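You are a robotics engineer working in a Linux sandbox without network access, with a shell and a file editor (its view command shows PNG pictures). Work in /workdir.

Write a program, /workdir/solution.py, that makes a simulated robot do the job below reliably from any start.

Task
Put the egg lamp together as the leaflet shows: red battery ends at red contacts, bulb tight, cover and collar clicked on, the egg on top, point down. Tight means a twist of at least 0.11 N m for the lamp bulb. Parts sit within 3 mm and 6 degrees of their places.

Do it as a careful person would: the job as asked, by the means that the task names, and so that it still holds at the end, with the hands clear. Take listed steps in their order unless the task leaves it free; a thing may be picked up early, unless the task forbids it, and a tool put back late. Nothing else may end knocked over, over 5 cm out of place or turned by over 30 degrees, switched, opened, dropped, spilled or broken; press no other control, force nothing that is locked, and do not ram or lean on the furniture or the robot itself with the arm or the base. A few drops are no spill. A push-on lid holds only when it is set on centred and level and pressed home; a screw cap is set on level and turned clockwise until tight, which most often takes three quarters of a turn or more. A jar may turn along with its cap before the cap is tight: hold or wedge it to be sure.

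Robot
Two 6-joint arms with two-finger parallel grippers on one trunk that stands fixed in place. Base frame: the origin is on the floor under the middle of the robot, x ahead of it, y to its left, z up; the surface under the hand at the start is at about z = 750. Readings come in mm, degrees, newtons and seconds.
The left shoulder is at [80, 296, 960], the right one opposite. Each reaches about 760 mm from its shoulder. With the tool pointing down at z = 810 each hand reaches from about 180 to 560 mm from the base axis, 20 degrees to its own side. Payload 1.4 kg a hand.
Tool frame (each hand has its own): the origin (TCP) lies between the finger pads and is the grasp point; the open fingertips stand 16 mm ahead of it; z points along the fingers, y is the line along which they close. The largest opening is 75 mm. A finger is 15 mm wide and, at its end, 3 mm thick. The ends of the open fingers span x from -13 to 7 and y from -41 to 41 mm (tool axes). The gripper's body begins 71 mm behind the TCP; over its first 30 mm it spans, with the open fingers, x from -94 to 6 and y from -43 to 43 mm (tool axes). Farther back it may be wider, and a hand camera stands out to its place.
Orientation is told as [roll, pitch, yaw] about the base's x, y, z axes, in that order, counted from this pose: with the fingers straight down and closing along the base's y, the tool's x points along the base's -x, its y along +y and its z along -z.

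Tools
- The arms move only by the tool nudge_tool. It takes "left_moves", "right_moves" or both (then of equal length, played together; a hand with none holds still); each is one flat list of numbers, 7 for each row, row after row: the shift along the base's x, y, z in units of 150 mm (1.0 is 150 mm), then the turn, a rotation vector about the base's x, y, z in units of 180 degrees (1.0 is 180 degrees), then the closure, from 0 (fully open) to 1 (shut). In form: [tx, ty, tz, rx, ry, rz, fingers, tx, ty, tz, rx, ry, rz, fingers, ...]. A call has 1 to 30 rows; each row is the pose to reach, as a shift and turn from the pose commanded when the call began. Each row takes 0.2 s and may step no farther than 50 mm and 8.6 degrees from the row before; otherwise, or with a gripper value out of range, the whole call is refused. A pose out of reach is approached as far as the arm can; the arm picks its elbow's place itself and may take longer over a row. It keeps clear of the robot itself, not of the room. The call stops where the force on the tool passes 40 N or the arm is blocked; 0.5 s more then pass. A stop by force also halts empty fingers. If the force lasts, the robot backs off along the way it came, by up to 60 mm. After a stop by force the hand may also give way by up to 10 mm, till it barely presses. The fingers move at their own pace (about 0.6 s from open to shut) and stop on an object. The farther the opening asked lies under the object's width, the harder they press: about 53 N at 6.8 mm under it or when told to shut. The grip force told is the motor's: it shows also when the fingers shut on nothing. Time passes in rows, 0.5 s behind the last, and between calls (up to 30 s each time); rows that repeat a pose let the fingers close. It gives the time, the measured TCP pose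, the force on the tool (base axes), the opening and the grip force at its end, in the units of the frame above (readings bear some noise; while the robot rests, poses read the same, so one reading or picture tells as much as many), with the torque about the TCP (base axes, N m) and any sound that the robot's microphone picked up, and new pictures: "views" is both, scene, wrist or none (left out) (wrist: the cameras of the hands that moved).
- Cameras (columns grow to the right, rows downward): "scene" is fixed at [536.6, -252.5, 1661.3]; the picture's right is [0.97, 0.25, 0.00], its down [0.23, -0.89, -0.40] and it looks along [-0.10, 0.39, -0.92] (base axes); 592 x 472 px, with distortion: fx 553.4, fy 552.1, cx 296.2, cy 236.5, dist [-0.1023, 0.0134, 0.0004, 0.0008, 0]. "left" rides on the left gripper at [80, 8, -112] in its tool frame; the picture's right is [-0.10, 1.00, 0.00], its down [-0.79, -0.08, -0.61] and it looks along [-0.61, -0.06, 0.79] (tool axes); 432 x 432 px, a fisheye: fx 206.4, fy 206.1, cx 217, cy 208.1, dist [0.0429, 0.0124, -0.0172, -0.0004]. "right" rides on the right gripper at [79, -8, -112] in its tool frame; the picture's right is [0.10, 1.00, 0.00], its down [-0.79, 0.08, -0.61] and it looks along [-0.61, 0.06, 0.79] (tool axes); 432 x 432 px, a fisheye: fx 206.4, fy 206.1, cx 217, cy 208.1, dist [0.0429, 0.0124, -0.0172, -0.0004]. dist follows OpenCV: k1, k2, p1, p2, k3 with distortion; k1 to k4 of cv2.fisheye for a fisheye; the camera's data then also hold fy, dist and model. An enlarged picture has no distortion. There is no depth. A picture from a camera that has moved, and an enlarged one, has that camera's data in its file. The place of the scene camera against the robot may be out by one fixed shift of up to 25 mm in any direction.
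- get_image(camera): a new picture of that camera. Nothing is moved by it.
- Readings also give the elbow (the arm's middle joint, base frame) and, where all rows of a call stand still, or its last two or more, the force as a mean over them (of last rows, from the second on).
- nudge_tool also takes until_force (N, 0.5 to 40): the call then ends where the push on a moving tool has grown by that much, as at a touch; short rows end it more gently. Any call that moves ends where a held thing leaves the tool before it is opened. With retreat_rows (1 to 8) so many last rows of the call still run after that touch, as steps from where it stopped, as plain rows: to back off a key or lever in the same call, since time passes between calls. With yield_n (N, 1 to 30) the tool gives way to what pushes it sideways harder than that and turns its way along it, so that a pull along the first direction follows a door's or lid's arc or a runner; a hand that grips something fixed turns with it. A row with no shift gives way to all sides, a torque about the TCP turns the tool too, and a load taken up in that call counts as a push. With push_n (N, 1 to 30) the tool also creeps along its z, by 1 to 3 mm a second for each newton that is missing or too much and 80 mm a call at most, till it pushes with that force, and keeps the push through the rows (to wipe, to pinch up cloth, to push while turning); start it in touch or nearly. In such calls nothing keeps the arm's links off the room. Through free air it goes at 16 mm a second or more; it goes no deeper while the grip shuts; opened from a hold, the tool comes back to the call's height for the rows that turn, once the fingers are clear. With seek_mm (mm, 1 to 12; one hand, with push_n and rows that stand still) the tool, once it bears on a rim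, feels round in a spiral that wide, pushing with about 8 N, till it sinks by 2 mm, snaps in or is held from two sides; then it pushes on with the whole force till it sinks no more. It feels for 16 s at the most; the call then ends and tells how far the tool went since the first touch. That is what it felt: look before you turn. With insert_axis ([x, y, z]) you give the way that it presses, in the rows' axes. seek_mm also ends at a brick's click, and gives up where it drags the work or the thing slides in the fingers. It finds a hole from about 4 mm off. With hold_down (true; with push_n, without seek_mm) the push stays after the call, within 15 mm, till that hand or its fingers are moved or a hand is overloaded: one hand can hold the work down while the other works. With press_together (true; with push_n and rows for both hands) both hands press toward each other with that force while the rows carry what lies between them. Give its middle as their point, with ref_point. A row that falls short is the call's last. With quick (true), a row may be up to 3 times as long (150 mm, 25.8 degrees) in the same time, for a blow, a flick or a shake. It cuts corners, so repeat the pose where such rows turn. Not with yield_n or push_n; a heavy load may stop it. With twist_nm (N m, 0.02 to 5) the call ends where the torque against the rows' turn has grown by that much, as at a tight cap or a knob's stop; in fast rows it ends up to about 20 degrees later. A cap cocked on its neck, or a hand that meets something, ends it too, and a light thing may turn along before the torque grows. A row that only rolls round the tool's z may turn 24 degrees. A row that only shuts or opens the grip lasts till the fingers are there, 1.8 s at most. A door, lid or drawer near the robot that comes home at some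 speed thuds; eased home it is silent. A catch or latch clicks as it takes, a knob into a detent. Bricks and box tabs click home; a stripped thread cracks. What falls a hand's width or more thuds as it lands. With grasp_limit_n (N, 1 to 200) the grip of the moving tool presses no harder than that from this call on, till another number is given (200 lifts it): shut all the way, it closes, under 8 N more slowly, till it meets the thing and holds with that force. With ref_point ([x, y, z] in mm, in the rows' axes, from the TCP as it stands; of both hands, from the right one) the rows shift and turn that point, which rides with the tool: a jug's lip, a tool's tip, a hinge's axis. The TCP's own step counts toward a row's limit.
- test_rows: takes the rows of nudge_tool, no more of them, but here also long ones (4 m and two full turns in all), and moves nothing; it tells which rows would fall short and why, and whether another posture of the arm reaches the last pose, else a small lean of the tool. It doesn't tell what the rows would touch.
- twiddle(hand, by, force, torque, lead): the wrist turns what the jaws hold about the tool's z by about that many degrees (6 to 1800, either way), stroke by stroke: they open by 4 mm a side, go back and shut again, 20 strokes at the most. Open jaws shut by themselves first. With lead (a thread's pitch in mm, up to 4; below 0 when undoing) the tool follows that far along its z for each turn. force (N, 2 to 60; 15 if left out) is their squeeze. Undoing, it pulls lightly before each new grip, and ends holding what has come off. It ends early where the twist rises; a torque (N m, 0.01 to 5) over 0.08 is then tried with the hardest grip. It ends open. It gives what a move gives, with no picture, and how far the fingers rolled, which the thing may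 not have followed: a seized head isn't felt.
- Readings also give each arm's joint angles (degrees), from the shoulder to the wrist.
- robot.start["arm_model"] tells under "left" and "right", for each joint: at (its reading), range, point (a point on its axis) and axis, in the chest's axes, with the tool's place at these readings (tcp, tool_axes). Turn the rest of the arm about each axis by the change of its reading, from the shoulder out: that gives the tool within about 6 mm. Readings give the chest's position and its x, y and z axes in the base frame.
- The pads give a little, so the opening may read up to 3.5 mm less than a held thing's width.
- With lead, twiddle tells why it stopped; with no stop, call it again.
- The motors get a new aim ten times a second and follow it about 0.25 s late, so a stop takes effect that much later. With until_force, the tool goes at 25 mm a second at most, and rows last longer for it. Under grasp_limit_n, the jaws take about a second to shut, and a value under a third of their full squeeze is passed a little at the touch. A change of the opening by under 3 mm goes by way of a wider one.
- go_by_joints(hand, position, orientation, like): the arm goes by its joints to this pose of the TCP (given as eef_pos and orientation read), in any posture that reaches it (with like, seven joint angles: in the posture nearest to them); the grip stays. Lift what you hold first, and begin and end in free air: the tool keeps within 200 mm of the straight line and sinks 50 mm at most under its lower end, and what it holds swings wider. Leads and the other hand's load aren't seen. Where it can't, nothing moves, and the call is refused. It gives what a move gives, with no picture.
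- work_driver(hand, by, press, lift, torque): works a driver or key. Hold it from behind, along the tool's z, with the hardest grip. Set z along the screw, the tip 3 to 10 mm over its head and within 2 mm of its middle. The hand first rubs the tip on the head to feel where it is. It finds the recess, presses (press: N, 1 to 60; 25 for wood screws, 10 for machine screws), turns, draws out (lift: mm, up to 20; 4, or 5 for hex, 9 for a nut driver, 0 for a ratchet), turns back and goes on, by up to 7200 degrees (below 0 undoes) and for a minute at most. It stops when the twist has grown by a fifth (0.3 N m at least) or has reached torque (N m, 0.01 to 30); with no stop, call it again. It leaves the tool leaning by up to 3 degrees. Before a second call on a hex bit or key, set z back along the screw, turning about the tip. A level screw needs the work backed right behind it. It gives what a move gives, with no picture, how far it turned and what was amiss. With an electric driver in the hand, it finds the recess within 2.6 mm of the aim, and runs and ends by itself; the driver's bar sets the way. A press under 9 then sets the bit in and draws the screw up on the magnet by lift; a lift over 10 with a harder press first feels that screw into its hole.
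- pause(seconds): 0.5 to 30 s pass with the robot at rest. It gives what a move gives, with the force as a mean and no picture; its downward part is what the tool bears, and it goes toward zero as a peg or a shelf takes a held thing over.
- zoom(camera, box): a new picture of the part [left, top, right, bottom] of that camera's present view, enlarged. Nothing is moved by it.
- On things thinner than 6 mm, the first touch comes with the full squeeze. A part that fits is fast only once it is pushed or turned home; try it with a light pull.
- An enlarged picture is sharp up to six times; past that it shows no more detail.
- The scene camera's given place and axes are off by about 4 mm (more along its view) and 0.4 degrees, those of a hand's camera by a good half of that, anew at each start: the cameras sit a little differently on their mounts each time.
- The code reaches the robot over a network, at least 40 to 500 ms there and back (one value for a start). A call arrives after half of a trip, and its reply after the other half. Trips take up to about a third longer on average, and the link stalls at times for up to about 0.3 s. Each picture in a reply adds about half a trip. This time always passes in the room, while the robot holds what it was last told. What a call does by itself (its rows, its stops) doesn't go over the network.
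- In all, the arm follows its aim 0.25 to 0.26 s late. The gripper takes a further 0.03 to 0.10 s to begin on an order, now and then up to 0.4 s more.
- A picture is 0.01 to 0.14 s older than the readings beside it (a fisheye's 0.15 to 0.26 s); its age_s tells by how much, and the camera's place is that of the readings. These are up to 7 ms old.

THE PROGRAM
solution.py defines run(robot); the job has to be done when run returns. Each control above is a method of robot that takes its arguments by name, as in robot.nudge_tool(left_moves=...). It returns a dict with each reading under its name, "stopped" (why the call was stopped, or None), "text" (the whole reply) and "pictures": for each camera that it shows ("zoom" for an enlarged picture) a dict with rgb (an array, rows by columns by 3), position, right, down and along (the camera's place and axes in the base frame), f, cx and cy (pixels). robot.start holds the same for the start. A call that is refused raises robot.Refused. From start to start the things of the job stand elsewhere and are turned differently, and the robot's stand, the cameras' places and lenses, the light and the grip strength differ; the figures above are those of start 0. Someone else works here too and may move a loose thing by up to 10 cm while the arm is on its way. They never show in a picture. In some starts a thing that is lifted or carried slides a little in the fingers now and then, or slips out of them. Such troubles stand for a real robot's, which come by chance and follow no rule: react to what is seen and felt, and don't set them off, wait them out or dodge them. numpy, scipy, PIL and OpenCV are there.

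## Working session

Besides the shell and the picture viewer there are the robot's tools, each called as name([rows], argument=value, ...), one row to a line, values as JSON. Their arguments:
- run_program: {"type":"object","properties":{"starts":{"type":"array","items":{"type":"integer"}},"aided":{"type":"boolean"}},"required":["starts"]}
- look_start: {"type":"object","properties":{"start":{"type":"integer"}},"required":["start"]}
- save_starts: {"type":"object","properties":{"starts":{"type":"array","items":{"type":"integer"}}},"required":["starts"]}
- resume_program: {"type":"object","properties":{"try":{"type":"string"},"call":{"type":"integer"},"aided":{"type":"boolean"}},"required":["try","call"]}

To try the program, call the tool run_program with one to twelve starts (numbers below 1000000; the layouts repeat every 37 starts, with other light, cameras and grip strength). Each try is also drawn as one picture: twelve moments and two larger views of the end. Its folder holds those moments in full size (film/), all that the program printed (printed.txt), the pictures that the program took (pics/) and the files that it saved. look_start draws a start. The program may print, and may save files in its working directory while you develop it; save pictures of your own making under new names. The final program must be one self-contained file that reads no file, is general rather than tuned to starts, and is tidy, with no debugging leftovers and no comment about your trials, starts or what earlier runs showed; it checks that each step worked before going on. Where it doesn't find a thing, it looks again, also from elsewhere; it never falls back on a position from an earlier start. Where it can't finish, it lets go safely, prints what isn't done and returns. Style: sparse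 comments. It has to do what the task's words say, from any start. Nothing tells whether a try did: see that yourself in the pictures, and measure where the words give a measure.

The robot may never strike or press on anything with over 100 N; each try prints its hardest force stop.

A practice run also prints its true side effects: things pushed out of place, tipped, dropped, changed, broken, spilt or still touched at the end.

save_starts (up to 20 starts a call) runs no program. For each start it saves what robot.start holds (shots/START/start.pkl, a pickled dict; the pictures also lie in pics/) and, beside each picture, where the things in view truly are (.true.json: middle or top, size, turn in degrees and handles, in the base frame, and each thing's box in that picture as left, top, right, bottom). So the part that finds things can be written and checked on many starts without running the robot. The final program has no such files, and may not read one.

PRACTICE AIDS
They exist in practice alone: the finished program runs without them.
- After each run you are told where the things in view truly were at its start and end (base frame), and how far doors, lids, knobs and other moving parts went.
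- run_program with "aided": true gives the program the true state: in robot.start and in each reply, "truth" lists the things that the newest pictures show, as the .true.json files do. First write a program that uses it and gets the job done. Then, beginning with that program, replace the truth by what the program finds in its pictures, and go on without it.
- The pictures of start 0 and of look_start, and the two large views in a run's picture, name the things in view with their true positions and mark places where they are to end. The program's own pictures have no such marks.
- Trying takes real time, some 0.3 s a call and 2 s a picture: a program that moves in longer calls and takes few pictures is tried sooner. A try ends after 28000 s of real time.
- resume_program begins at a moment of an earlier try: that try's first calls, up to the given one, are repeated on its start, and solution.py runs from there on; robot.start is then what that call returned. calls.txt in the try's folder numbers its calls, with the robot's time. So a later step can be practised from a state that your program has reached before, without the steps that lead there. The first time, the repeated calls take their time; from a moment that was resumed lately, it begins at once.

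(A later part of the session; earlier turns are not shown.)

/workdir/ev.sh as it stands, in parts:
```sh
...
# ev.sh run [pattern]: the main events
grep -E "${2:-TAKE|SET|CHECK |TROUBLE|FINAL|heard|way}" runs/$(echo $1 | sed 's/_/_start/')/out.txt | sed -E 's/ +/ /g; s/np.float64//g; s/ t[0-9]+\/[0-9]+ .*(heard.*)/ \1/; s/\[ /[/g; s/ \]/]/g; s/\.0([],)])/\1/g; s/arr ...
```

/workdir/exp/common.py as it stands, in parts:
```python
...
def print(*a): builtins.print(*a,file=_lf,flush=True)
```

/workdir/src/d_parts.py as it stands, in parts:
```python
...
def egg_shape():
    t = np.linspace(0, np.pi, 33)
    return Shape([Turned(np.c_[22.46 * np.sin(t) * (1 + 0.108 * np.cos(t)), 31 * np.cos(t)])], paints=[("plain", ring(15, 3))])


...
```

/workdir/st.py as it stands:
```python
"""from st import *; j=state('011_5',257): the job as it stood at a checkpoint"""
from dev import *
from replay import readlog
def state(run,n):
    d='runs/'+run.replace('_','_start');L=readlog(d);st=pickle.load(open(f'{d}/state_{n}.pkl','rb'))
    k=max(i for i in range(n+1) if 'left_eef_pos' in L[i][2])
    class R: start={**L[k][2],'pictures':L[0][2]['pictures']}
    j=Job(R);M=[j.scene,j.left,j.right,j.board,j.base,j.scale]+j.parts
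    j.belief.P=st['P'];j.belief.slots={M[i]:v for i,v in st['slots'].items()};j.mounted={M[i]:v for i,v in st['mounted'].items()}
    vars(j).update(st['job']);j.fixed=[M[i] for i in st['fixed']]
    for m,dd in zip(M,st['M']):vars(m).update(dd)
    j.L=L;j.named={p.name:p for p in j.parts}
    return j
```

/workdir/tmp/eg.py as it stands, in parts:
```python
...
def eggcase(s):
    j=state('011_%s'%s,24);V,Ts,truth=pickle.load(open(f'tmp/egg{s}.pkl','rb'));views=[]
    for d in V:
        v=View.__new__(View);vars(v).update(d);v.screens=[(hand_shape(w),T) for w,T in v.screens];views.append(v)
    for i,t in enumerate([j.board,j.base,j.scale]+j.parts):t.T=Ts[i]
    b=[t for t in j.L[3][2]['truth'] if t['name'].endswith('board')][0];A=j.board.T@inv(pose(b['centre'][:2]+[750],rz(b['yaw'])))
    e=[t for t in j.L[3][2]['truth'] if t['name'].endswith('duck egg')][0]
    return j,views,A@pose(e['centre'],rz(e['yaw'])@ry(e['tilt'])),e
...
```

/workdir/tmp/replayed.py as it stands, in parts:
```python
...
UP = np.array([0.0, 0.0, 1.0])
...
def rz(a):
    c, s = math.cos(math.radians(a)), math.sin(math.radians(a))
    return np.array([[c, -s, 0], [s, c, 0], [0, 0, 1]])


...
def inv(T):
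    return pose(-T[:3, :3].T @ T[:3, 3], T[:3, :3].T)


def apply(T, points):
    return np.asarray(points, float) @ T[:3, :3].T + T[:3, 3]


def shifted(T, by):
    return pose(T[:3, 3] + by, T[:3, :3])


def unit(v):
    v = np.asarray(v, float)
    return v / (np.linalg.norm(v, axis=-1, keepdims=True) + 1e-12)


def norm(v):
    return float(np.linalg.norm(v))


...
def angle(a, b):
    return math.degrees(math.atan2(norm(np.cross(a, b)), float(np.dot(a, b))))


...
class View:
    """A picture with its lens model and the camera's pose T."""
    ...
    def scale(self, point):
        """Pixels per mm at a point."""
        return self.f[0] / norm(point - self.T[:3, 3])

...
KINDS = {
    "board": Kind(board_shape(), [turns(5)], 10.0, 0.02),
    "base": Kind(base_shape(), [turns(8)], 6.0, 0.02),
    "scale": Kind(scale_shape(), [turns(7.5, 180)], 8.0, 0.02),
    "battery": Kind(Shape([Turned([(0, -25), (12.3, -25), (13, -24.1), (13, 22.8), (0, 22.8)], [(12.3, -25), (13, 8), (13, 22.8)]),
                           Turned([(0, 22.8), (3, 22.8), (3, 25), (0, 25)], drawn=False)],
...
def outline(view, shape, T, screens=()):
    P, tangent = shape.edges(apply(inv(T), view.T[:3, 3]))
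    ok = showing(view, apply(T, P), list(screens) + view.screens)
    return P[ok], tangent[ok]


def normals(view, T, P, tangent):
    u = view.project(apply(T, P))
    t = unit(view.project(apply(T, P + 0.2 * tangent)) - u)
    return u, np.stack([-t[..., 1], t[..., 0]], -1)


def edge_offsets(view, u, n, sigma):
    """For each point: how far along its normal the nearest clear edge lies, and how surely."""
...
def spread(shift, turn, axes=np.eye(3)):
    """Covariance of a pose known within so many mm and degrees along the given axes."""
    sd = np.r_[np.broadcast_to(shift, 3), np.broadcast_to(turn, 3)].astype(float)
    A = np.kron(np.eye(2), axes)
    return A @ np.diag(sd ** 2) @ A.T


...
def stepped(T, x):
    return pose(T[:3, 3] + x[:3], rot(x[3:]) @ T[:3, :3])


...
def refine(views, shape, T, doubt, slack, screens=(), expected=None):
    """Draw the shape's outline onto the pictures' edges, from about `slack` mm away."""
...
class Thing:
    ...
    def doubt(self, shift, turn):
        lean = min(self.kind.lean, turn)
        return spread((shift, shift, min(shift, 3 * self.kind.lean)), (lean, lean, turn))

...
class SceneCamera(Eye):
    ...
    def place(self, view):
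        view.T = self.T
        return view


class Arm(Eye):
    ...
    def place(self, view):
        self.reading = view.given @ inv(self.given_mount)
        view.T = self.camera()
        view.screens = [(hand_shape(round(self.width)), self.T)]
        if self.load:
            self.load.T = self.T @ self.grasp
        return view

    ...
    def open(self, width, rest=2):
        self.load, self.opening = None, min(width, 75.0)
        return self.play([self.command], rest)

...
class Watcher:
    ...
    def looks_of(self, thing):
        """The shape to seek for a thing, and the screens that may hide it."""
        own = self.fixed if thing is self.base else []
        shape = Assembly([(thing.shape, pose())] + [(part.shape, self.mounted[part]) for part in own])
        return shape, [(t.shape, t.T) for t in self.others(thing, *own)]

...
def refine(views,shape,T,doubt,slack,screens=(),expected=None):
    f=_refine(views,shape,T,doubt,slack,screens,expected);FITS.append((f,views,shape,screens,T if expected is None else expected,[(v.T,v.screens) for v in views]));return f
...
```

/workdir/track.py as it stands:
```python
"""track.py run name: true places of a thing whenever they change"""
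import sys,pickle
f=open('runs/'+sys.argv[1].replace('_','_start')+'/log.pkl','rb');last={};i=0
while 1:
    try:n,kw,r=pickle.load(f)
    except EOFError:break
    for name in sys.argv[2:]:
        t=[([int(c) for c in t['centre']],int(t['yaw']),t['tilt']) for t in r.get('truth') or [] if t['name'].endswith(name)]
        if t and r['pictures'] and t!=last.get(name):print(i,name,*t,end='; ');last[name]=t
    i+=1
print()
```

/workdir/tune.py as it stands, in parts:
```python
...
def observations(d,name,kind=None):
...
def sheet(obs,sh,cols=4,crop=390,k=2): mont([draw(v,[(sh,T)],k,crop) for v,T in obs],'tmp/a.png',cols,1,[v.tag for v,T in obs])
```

```bash
cd /workdir && cat tune.py; for s in 0 2 3 5 7 12 14 18; do grep -h " load " runs/011_start$s/out.txt | sed -E 's/\[ +/[/g; s/ +/ /g' | awk -v s=$s '{ if (match($0,/ d\[[^]]*\]/)) {d=substr($0,RSTART+3,RLENGTH-4); n=split(d,a," "); m=0; for(i=1;i<=n;i++) if (a[i]*a[i]>m) m=a[i]*a[i]; if (m>7 || $3=="False") print s, substr($0,1,150)} }'; done
```

```text
from dev import *
from replay import readlog
def observations(d,name,kind=None):
    d='runs/'+d.replace('_','_start');L=readlog(d);out=[]
    F=[];f=open(d+'/fits.pkl','rb')
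    while 1:
        try:x=pickle.load(f)
        except EOFError:break
        F+=x if isinstance(x,list) else [x]
    for f in F:
        if f['name']==name and f['n']>24 and 'zoom' in L[f['n']][2]['pictures'] and (kind is None or f['tag'].startswith(kind)):
            v=View(L[f['n']][2]['pictures']['zoom']);v.T=f['cam'];v.tag=f"{d[-2:]}:{f['n']}{f['tag'][0]}";v.truth=L[f['n']][2].get('truth');v.fit=f
            v.screens=[(hand_shape(round(f['hand'][0])),f['hand'][1])]+[(KINDS[n].shape,T) for n,T in f['screens']];out.append([v,f['T']])
    return out
def tune(make,par,obs,fixed=(),sigmas=(4,3,2,2,1.4,1.4,1),sd=2.0):
    free=[k for k in par if k not in fixed];par=dict(par);p0=dict(par);doubt=spread(10,4)
    for sg in sigmas:
        sh=make(**par);alt=[make(**{**par,k:par[k]+.2}) for k in free];K=len(free);N=K+6*len(obs)
        H=np.zeros((N,N));g=np.zeros(N);H[:K,:K]=np.eye(K)/sd**2;g[:K]=[(p0[k]-par[k])/sd**2 for k in free];sc=[]
        for i,(v,T) in enumerate(obs):
            P,t=outline(v,sh,T);u,n=normals(v,T,P,t);o,w=edge_offsets(v,u,n,sg);W=apply(T,P);sc.append(w.mean())
            J=np.stack([((v.project(W+.1*e)-u)*n).sum(-1)*10 for e in np.eye(3)],-1);J=np.c_[J,np.cross(W-T[:3,3],J)*math.pi/180]
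            D=[]
            for a in alt:
                P2,t2=a.edges(apply(inv(T),v.T[:3,3]));u2,n2=normals(v,T,P2,t2)
                d,j=cKDTree(np.c_[P2,n2*6]).query(np.c_[P,n*6])
                x=((u2[j]-u)*unit(n+n2[j])).sum(-1)/.2;x[(d>3)|(abs(x)>2.2*np.linalg.norm(J[:,:3],axis=1))]=0;D.append(x)
            J=np.c_[np.array(D).T,J];ix=np.r_[:K,K+6*i:K+6*i+6]
            H[np.ix_(ix,ix)]+=J.T@(J*w[:,None])/4;g[ix]+=J.T@(w*o)/4;H[K+6*i:K+6*i+6,K+6*i:K+6*i+6]+=np.linalg.inv(doubt)
        x=np.linalg.solve(H,g)
        for k,d in zip(free,x):par[k]+=d
        for i,o in enumerate(obs):o[1]=stepped(o[1],x[K+6*i:K+6*i+6])
    print(np.mean(sc).round(3),', '.join(f'{k}={v:.2f}' for k,v in par.items()),flush=True)
    return par
def sheet(obs,sh,cols=4,crop=390,k=2): mont([draw(v,[(sh,T)],k,crop) for v,T in obs],'tmp/a.png',cols,1,[v.tag for v,T in obs])
3  210 load True [0.89] d[0.3 0.1 -3.9 1. -1.6 0. ] in hand [1.1 0.1 17.5] [-7.8 -0.3 -56.8] |err [3.1 1.7 -0.7] tilt 1.8 true [449.0, -76.0, 836.0] t1 
14  32 load True [0.84] d[0.5 -0.3 1.3 -1. -3.3 0.2] in hand [-7.2 -0. 7.9] [51.4 -0.7 -25.4] |err [-0.2 -0.8 0.5] tilt 78.0 true [549.0, -187.0, 788.0] 
14  240 load True [0.83, 0.58] d[-0.3 -0.3 3.6 -0.2 0.2 0. ] in hand [0.9 -0. 26.1] [-10.1 0.1 -56.4] |err [-0.4 3.1 2.4] tilt 0.3 true [407.0, 69.0, 823
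18  32 load True [0.94] d[-1.2 -0.5 -0.8 4.4 -9.9 0.6] in hand [-0. 0. 7.2] [-43.1 -0.5 -37.8] |err [-2.3 -2.4 -0.1] tilt 54.9 true [426.0, -160.0, 788.0
```

```bash
cd /workdir && cat > tmp/d5.py <<'E'
from tune import *
obs=observations('011_14','egg')[:13]+observations('011_18','egg')+observations('011_12','egg')
pickle.dump([(dict(vars(v),screens=None),T) for v,T in obs],open('tmp/eggobs.pkl','wb'))
print([v.tag for v,T in obs])
sheet([o for o in obs if o[0].tag in('14:26s','14:32l','14:290s','14:308s','18:26s','18:32l','18:319s','12:26s')],KINDS['egg'].shape,4,380)
E
./py tmp/d5.py
```

```text
['14:26s', '14:28s', '14:32l', '14:34l', '14:36l', '14:290s', '14:292s', '14:296l', '14:299l', '14:301l', '14:308s', '14:314s', '14:316s', '18:26s', '18:28s', '18:32l', '18:34l', '18:36l', '18:287s', '18:297s', '18:301s', '18:303s', '18:307l', '18:310l', '18:312l', '18:319s', '12:26s', '12:28s', '12:32l', '12:34l', '12:36l']
```

View /workdir/tmp/a.png

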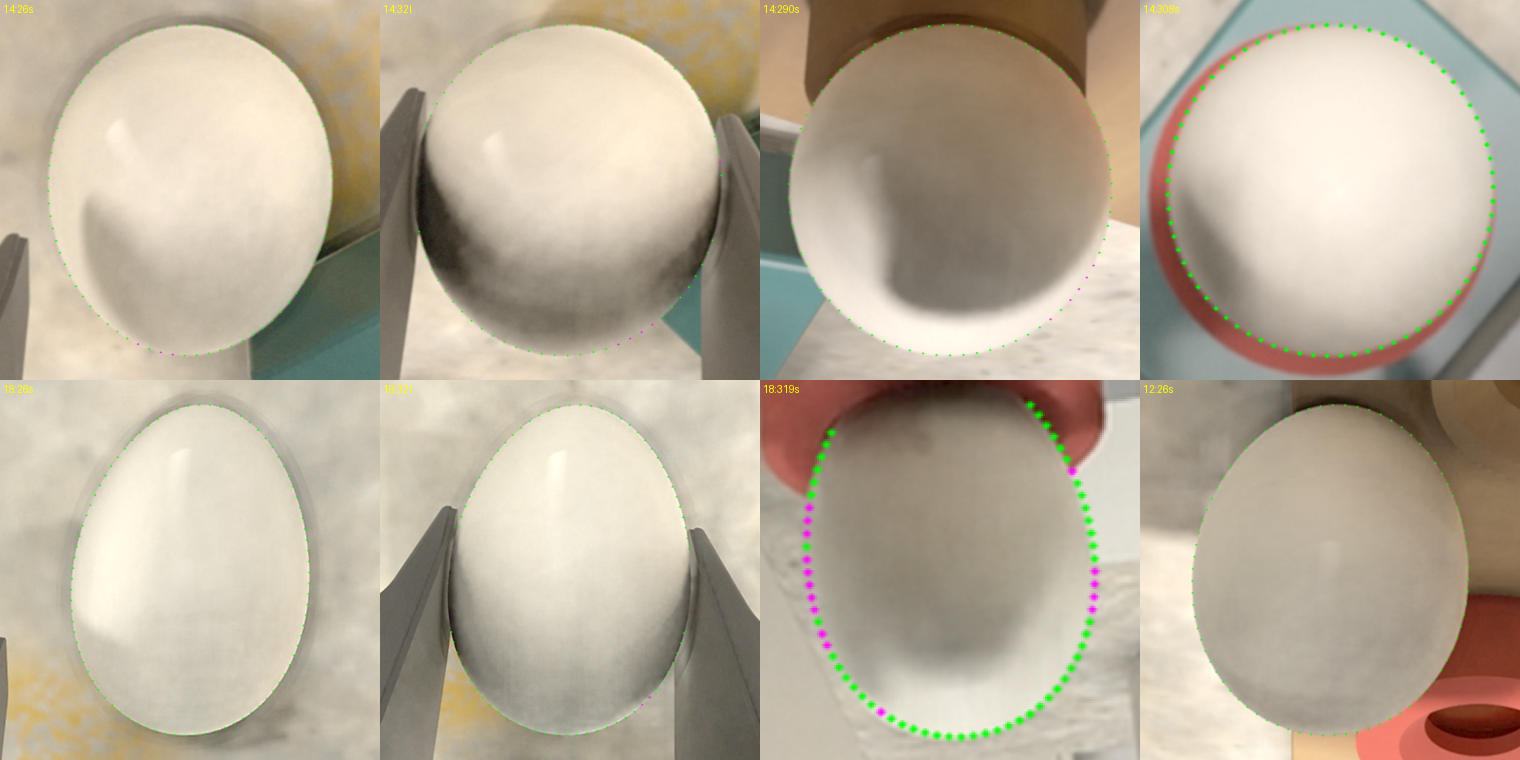

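```bash
cd /workdir && cat > tmp/d5.py <<'E'
from tune import *
obs=[o for o in observations('011_14','egg')+observations('011_18','egg')+observations('011_12','egg') if float(o[0].fit['tag'].split()[-1])>.78]
# direct: edge rays -> distance to the solid of revolution
D=[]
for v,T in obs:
    P,t=outline(v,KINDS['egg'].shape,T);u,n=normals(v,T,P,t);o,w=edge_offsets(v,u,n,1.5);ok=w>.5
    tt=[x for x in v.truth if x['name'].endswith('duck egg')][0]
    D.append((v.rays((u+n*o[:,None])[ok]),v.T[:3,3],T,tt['tilt'],v.tag,v.scale(T[:3,3])))
def gapf(rays,eye,T,R,L,k,m):
    t=np.linspace(0,np.pi,400);r=R*np.sin(t)*(1+k*np.cos(t)+m*np.cos(t)**2);z=L*np.cos(t)
    ang=np.arctan2(r,z);rad=np.hypot(r,z)
    e=apply(inv(T),eye);d=rays@T[:3,:3];s=-(d@e)[:,None]+np.linspace(-16,16,65)
    P=e+d[:,None]*s[...,None];rr=np.hypot(P[...,0],P[...,1])
    return (np.linalg.norm(P,axis=-1)-np.interp(np.arctan2(rr,P[...,2]),ang,rad)).min(1)
def res(x):
    out=[]
    for i,(rays,eye,T,tilt,tag,sc) in enumerate(D):
        y=x[3+6*i:9+6*i];X=stepped(T,y);out+=[gapf(rays,eye,X,22.46,*x[:3])/.1,[(angle(X[:3,2],UP)-tilt)/.5 if tilt>3 else X[0,2]*57/.7,0 if tilt>3 else X[1,2]*57/.7],y*.05]
    return np.concatenate(out)
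D=D[:6]+D[6:-14:3]+D[-14:]
from scipy.sparse import lil_matrix
x0=np.r_[31,.108,0,np.zeros(6*len(D))];n=len(res(x0));S=lil_matrix((n,len(x0)));S[:,:3]=1;a=0
for i,d in enumerate(D):b=a+len(d[0])+8;S[a:b,3+6*i:9+6*i]=1;a=b
r=optimize.least_squares(res,x0,jac_sparsity=S,loss='soft_l1',x_scale='jac',max_nfev=60)
print(r.x[:3].tolist(),np.median(abs(r.fun))*.1)
for i,d in enumerate(D):
    y=r.x[3+6*i:9+6*i];print(d[4],d[3],round(d[5],1),round(y[:3]@unit(d[2][:3,3]-d[1]),1),round(angle(stepped(d[2],y)[:3,2],UP),1),end='; ')
E
./py tmp/d5.py; grep -h "egg" runs/011_start1[248]/out.txt | grep -E "sight|load" | sed -E 's/\[ +/[/g; s/ +/ /g; s/.*(sight|load)/\1/; s/ true.* t/ t/' | cut -c1-120 | head -24
```

```text
[30.661313920430164, 0.10475066843225157, -0.0021377397554124583] 0.030513569188922673
14:26s 76 5.8 0.0 75.4; 14:28s 76 6.3 -0.0 75.7; 14:32l 79 6.4 -0.1 78.8; 14:34l 69 1.1 0.1 69.7; 14:36l 69 1.1 -0.2 68.9; 14:290s 75 6.0 0.5 74.9; 14:292s 75 6.5 -0.1 74.9; 14:301l 6 3.3 -0.4 6.0; 14:316s 3 5.9 -0.1 3.0; 14:324l 1 2.2 -0.5 0.9; 14:337s 1 5.9 -0.1 1.4; 14:345l 1 2.1 -0.6 0.4; 14:358s 1 5.9 -0.1 1.7; 14:366l 2 2.2 -0.6 0.2; 14:379s 1 5.9 -0.1 1.7; 14:387l 1 2.2 -0.5 0.3; 14:404l 2 5.8 -0.4 1.5; 14:415s 1 1.8 -0.3 1.2; 18:32l 76 5.2 -1.1 76.0; 18:34l 46 1.5 -1.3 45.7; 18:36l 45 1.5 -1.2 45.0; 18:297s 58 5.1 -0.4 57.7; 18:301s 58 5.1 -0.3 57.6; 18:303s 58 5.4 -0.2 57.7; 18:307l 58 5.4 -0.3 58.1; 18:310l 5 1.0 0.0 5.5; 18:312l 5 1.0 -0.3 5.9; 12:26s 0 5.6 -0.1 0.8; 12:28s 0 5.6 -0.1 0.6; 12:32l 0 5.7 -0.2 0.5; 12:34l 3 1.0 -0.5 0.2; 12:36l 3 1.0 -0.5 0.4; sight right egg True [0.96] d[-2.4 -2.1 1.7 2.7 1.1 -0.1] |err [-2.1 -1.4 1.8] tilt 2.1 t0 y-124.0
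sight right egg True [0.97] d[-1. 0.6 -2.1 0.3 0. -0. ] |err [-3. -0.8 -0.1] tilt 2.3 t0 y-124.0
sight right egg True [0.9] d[-1.8 -3.4 -0. -1.3 -5.9 1.5] |err [-1.6 -1.5 1.5] tilt 73.8 t76 y100.0
sight right egg True [0.87, 0.87, 0.87] d[0.6 0.1 -1.8 -0.1 -0.5 0.6] |err [-1.2 -1.5 -0.1] tilt 74.3 t76 y100.0
sight right egg True [0.82, 0.82, 0.82] d[-1.6 0.6 2.3 -0.9 -2.4 -0.1] |err [-2.4 1.4 2.4] tilt 69.9 t75 y103.0
sight right egg True [0.9] d[1.3 -0.7 -1.2 -0.4 -0.8 -0.2] |err [-1.2 0.8 1.3] tilt 70.8 t75 y103.0
sight right egg True [0.94] d[-1. -1.8 1.2 -1.5 -1.7 -0.1] |err [-0.7 1. 3.2] tilt 2.3 t3 y71.0
sight right egg True [0.88, 0.88, 0.88] d[-0.1 -0.9 -0.6 -1.6 0.3 -0.1] |err [-0.8 0.3 2.8] tilt 2.7 t3 y71.0
sight right egg True [0.85, 0.85, 0.85] d[0. -0.8 -1.3 -0.4 -0. -0. ] |err [-0.8 -0.4 1.7] tilt 3.0 t3 y71.0
sight right egg True [0.94] d[0.9 0.4 1.3 0.4 -2.1 -0.1] |err [-0.6 0.1 2.2] tilt 1.7 t1 y70.0
sight right egg True [0.92] d[-0.5 1.3 0.7 -0.1 -0.4 -0. ] |err [-1. 1.1 2.8] tilt 2.1 t1 y70.0
sight right egg True [0.9] d[0.2 -0.6 -1.6 -0. -0.2 -0. ] |err [-0.9 0.6 1.4] tilt 2.3 t1 y70.0
sight right egg True [0.92] d[-0.1 -0.4 1.5 0.6 -2.4 -0.1] |err [0.3 -0.3 3. ] tilt 2.5 t1 y65.0
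sight right egg True [0.91] d[-0.4 1.4 0.6 -0.1 -0.3 -0. ] |err [0. 0.9 3.5] tilt 2.7 t1 y65.0
sight right egg True [0.86, 0.86, 0.85] d[0.1 -1.5 -2. 0. -0.2 0.1] |err [0.2 -0.3 1.8] tilt 2.9 t1 y65.0
sight right egg True [0.93] d[1.1 0.4 1.4 0.7 -2.5 0.1] |err [0.2 0.7 2. ] tilt 2.3 t1 y69.0
sight right egg True [0.92] d[-0. 0.1 1.1 -0.2 -0.5 -0.1] |err [0.1 0.8 3. ] tilt 2.8 t1 y69.0
sight right egg True [0.92] d[-0.1 -0.1 -2.2 -0.1 -0.2 -0. ] |err [0.1 0.7 1.2] tilt 3.0 t1 y69.0
sight right egg True [0.93] d[0.4 -0.1 1.7 0.2 -0.2 -0.1] |err [-0.2 -0. 2.3] tilt 0.3 t2 y69.0
sight right egg True [0.74, 0.74, 0.74] d[0.3 0.4 -0.2 -0.3 0.3 -0. ] |err [0. 0.3 2.1] tilt 0.1 t2 y69.0
sight right egg True [0.92] d[0.1 0. -1.5 0.1 -0.3 -0. ] |err [0.1 0.3 0.8] tilt 0.2 t2 y69.0
sight right egg True [0.86, 0.85, 0.85] d[0. -0.3 1.3 1.4 -1.4 -0.4] |err [0.5 0.7 1. ] tilt 2.1 t1 y69.0
sight right egg True [0.96] d[-2.1 -3.5 0.3 1.6 -2.6 -1.2] |err [-2.3 -2.2 1.1] tilt 67.1 t76 y-58.0
sight right egg True [0.72, 0.72, 0.71] d[0.7 0.2 -2.6 1.4 -0.3 0.3] |err [-1.7 -2.1 -1.3] tilt 66.3 t76 y-58.0
```

```bash
cd /workdir && sed -i 's/22.46 \* np.sin(t) \* (1 + 0.108/22.7 * np.sin(t) * (1 + 0.105/' src/d_parts.py && cat > tmp/d6.py <<'E'
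from st import *
for s in (0,2,7,12,14,18):
    j=state('011_%d'%s,24);v=j.scene.place(View(j.L[3][2]['pictures']['scene']));o=[]
    for t in [j.base]+j.parts:
        sh,sc=j.looks_of(t);f=refine([v],sh,t.T,t.doubt(2,2)+spread(.5,.1),2,sc)
        neg=max(refine([v],sh,shifted(t.T,rz(a)[:,0]*d),t.doubt(2,2)+spread(.5,.1),2,sc).score for a in range(0,360,60) for d in (20,60))
        o.append(f'{t.name} {f.score:.2f}/{neg:.2f}')
    print(s,*o)
E
./py tmp/d6.py; for r in runs/009_start* runs/008_start* runs/010_start*; do echo $r; python3 track.py $(basename $r | sed 's/start//') base 2>/dev/null| cut -c1-400; done
```

```text
0 base 0.77/0.32 collar 0.75/0.26 battery 0.85/0.44 battery 0.87/0.45 lens 0.70/0.59 cover 0.80/0.49 chimney 0.85/0.43 egg 0.78/0.23 bulb 0.61/0.40
2 base 0.72/0.35 collar 0.65/0.32 battery 0.83/0.58 battery 0.83/0.44 lens 0.79/0.51 cover 0.81/0.51 chimney 0.80/0.38 egg 0.62/0.43 bulb 0.76/0.29
7 base 0.78/0.50 collar 0.60/0.28 battery 0.76/0.47 battery 0.77/0.58 lens 0.53/0.28 cover 0.76/0.38 chimney 0.84/0.44 egg 0.81/0.30 bulb 0.70/0.37
12 base 0.75/0.36 collar 0.83/0.41 battery 0.87/0.45 battery 0.83/0.46 lens 0.75/0.42 cover 0.79/0.55 chimney 0.87/0.71 egg 0.89/0.45 bulb 0.60/0.40
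14 base 0.71/0.33 collar 0.56/0.29 battery 0.83/0.45 battery 0.81/0.40 lens 0.73/0.45 cover 0.86/0.52 chimney 0.82/0.44 egg 0.78/0.28 bulb 0.57/0.29
18 base 0.76/0.29 collar 0.71/0.27 battery 0.79/0.45 battery 0.78/0.53 lens 0.81/0.43 cover 0.82/0.40 chimney 0.84/0.46 egg 0.56/0.27 bulb 0.81/0.41
runs/009_start0
0 base ([619, -14, 774], 12, 0); 
runs/009_start1
0 base ([642, -62, 774], -142, 0); 37 base ([485, -119, 774], -139, 0); 148 base ([483, -111, 774], -134, 0); 
runs/009_start12
0 base ([708, -8, 774], 34, 0); 
runs/009_start2
0 base ([540, -84, 774], 56, 0); 35 base ([482, -122, 774], 115, 0); 
runs/008_start0
0 base ([619, -14, 774], 12, 0); 
runs/008_start1
0 base ([642, -62, 774], -142, 0); 34 base ([503, -107, 774], -139, 0); 
runs/008_start12
0 base ([708, -8, 774], 34, 0); 36 base ([653, -24, 774], 44, 0); 53 base ([620, -29, 774], 58, 0); 65 base ([610, -106, 774], 101, 0); 77 base ([583, -121, 774], 126, 0); 
runs/008_start16
0 base ([602, -1, 774], 71, 0); 36 base ([525, -53, 774], 137, 0); 59 base ([525, -54, 774], 137, 0); 70 base ([523, -54, 774], 138, 0); 82 base ([521, -55, 774], 139, 0); 92 base ([520, -55, 774], 140, 0); 
runs/010_start2
0 base ([482, -122, 774], 115, 0); 
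```

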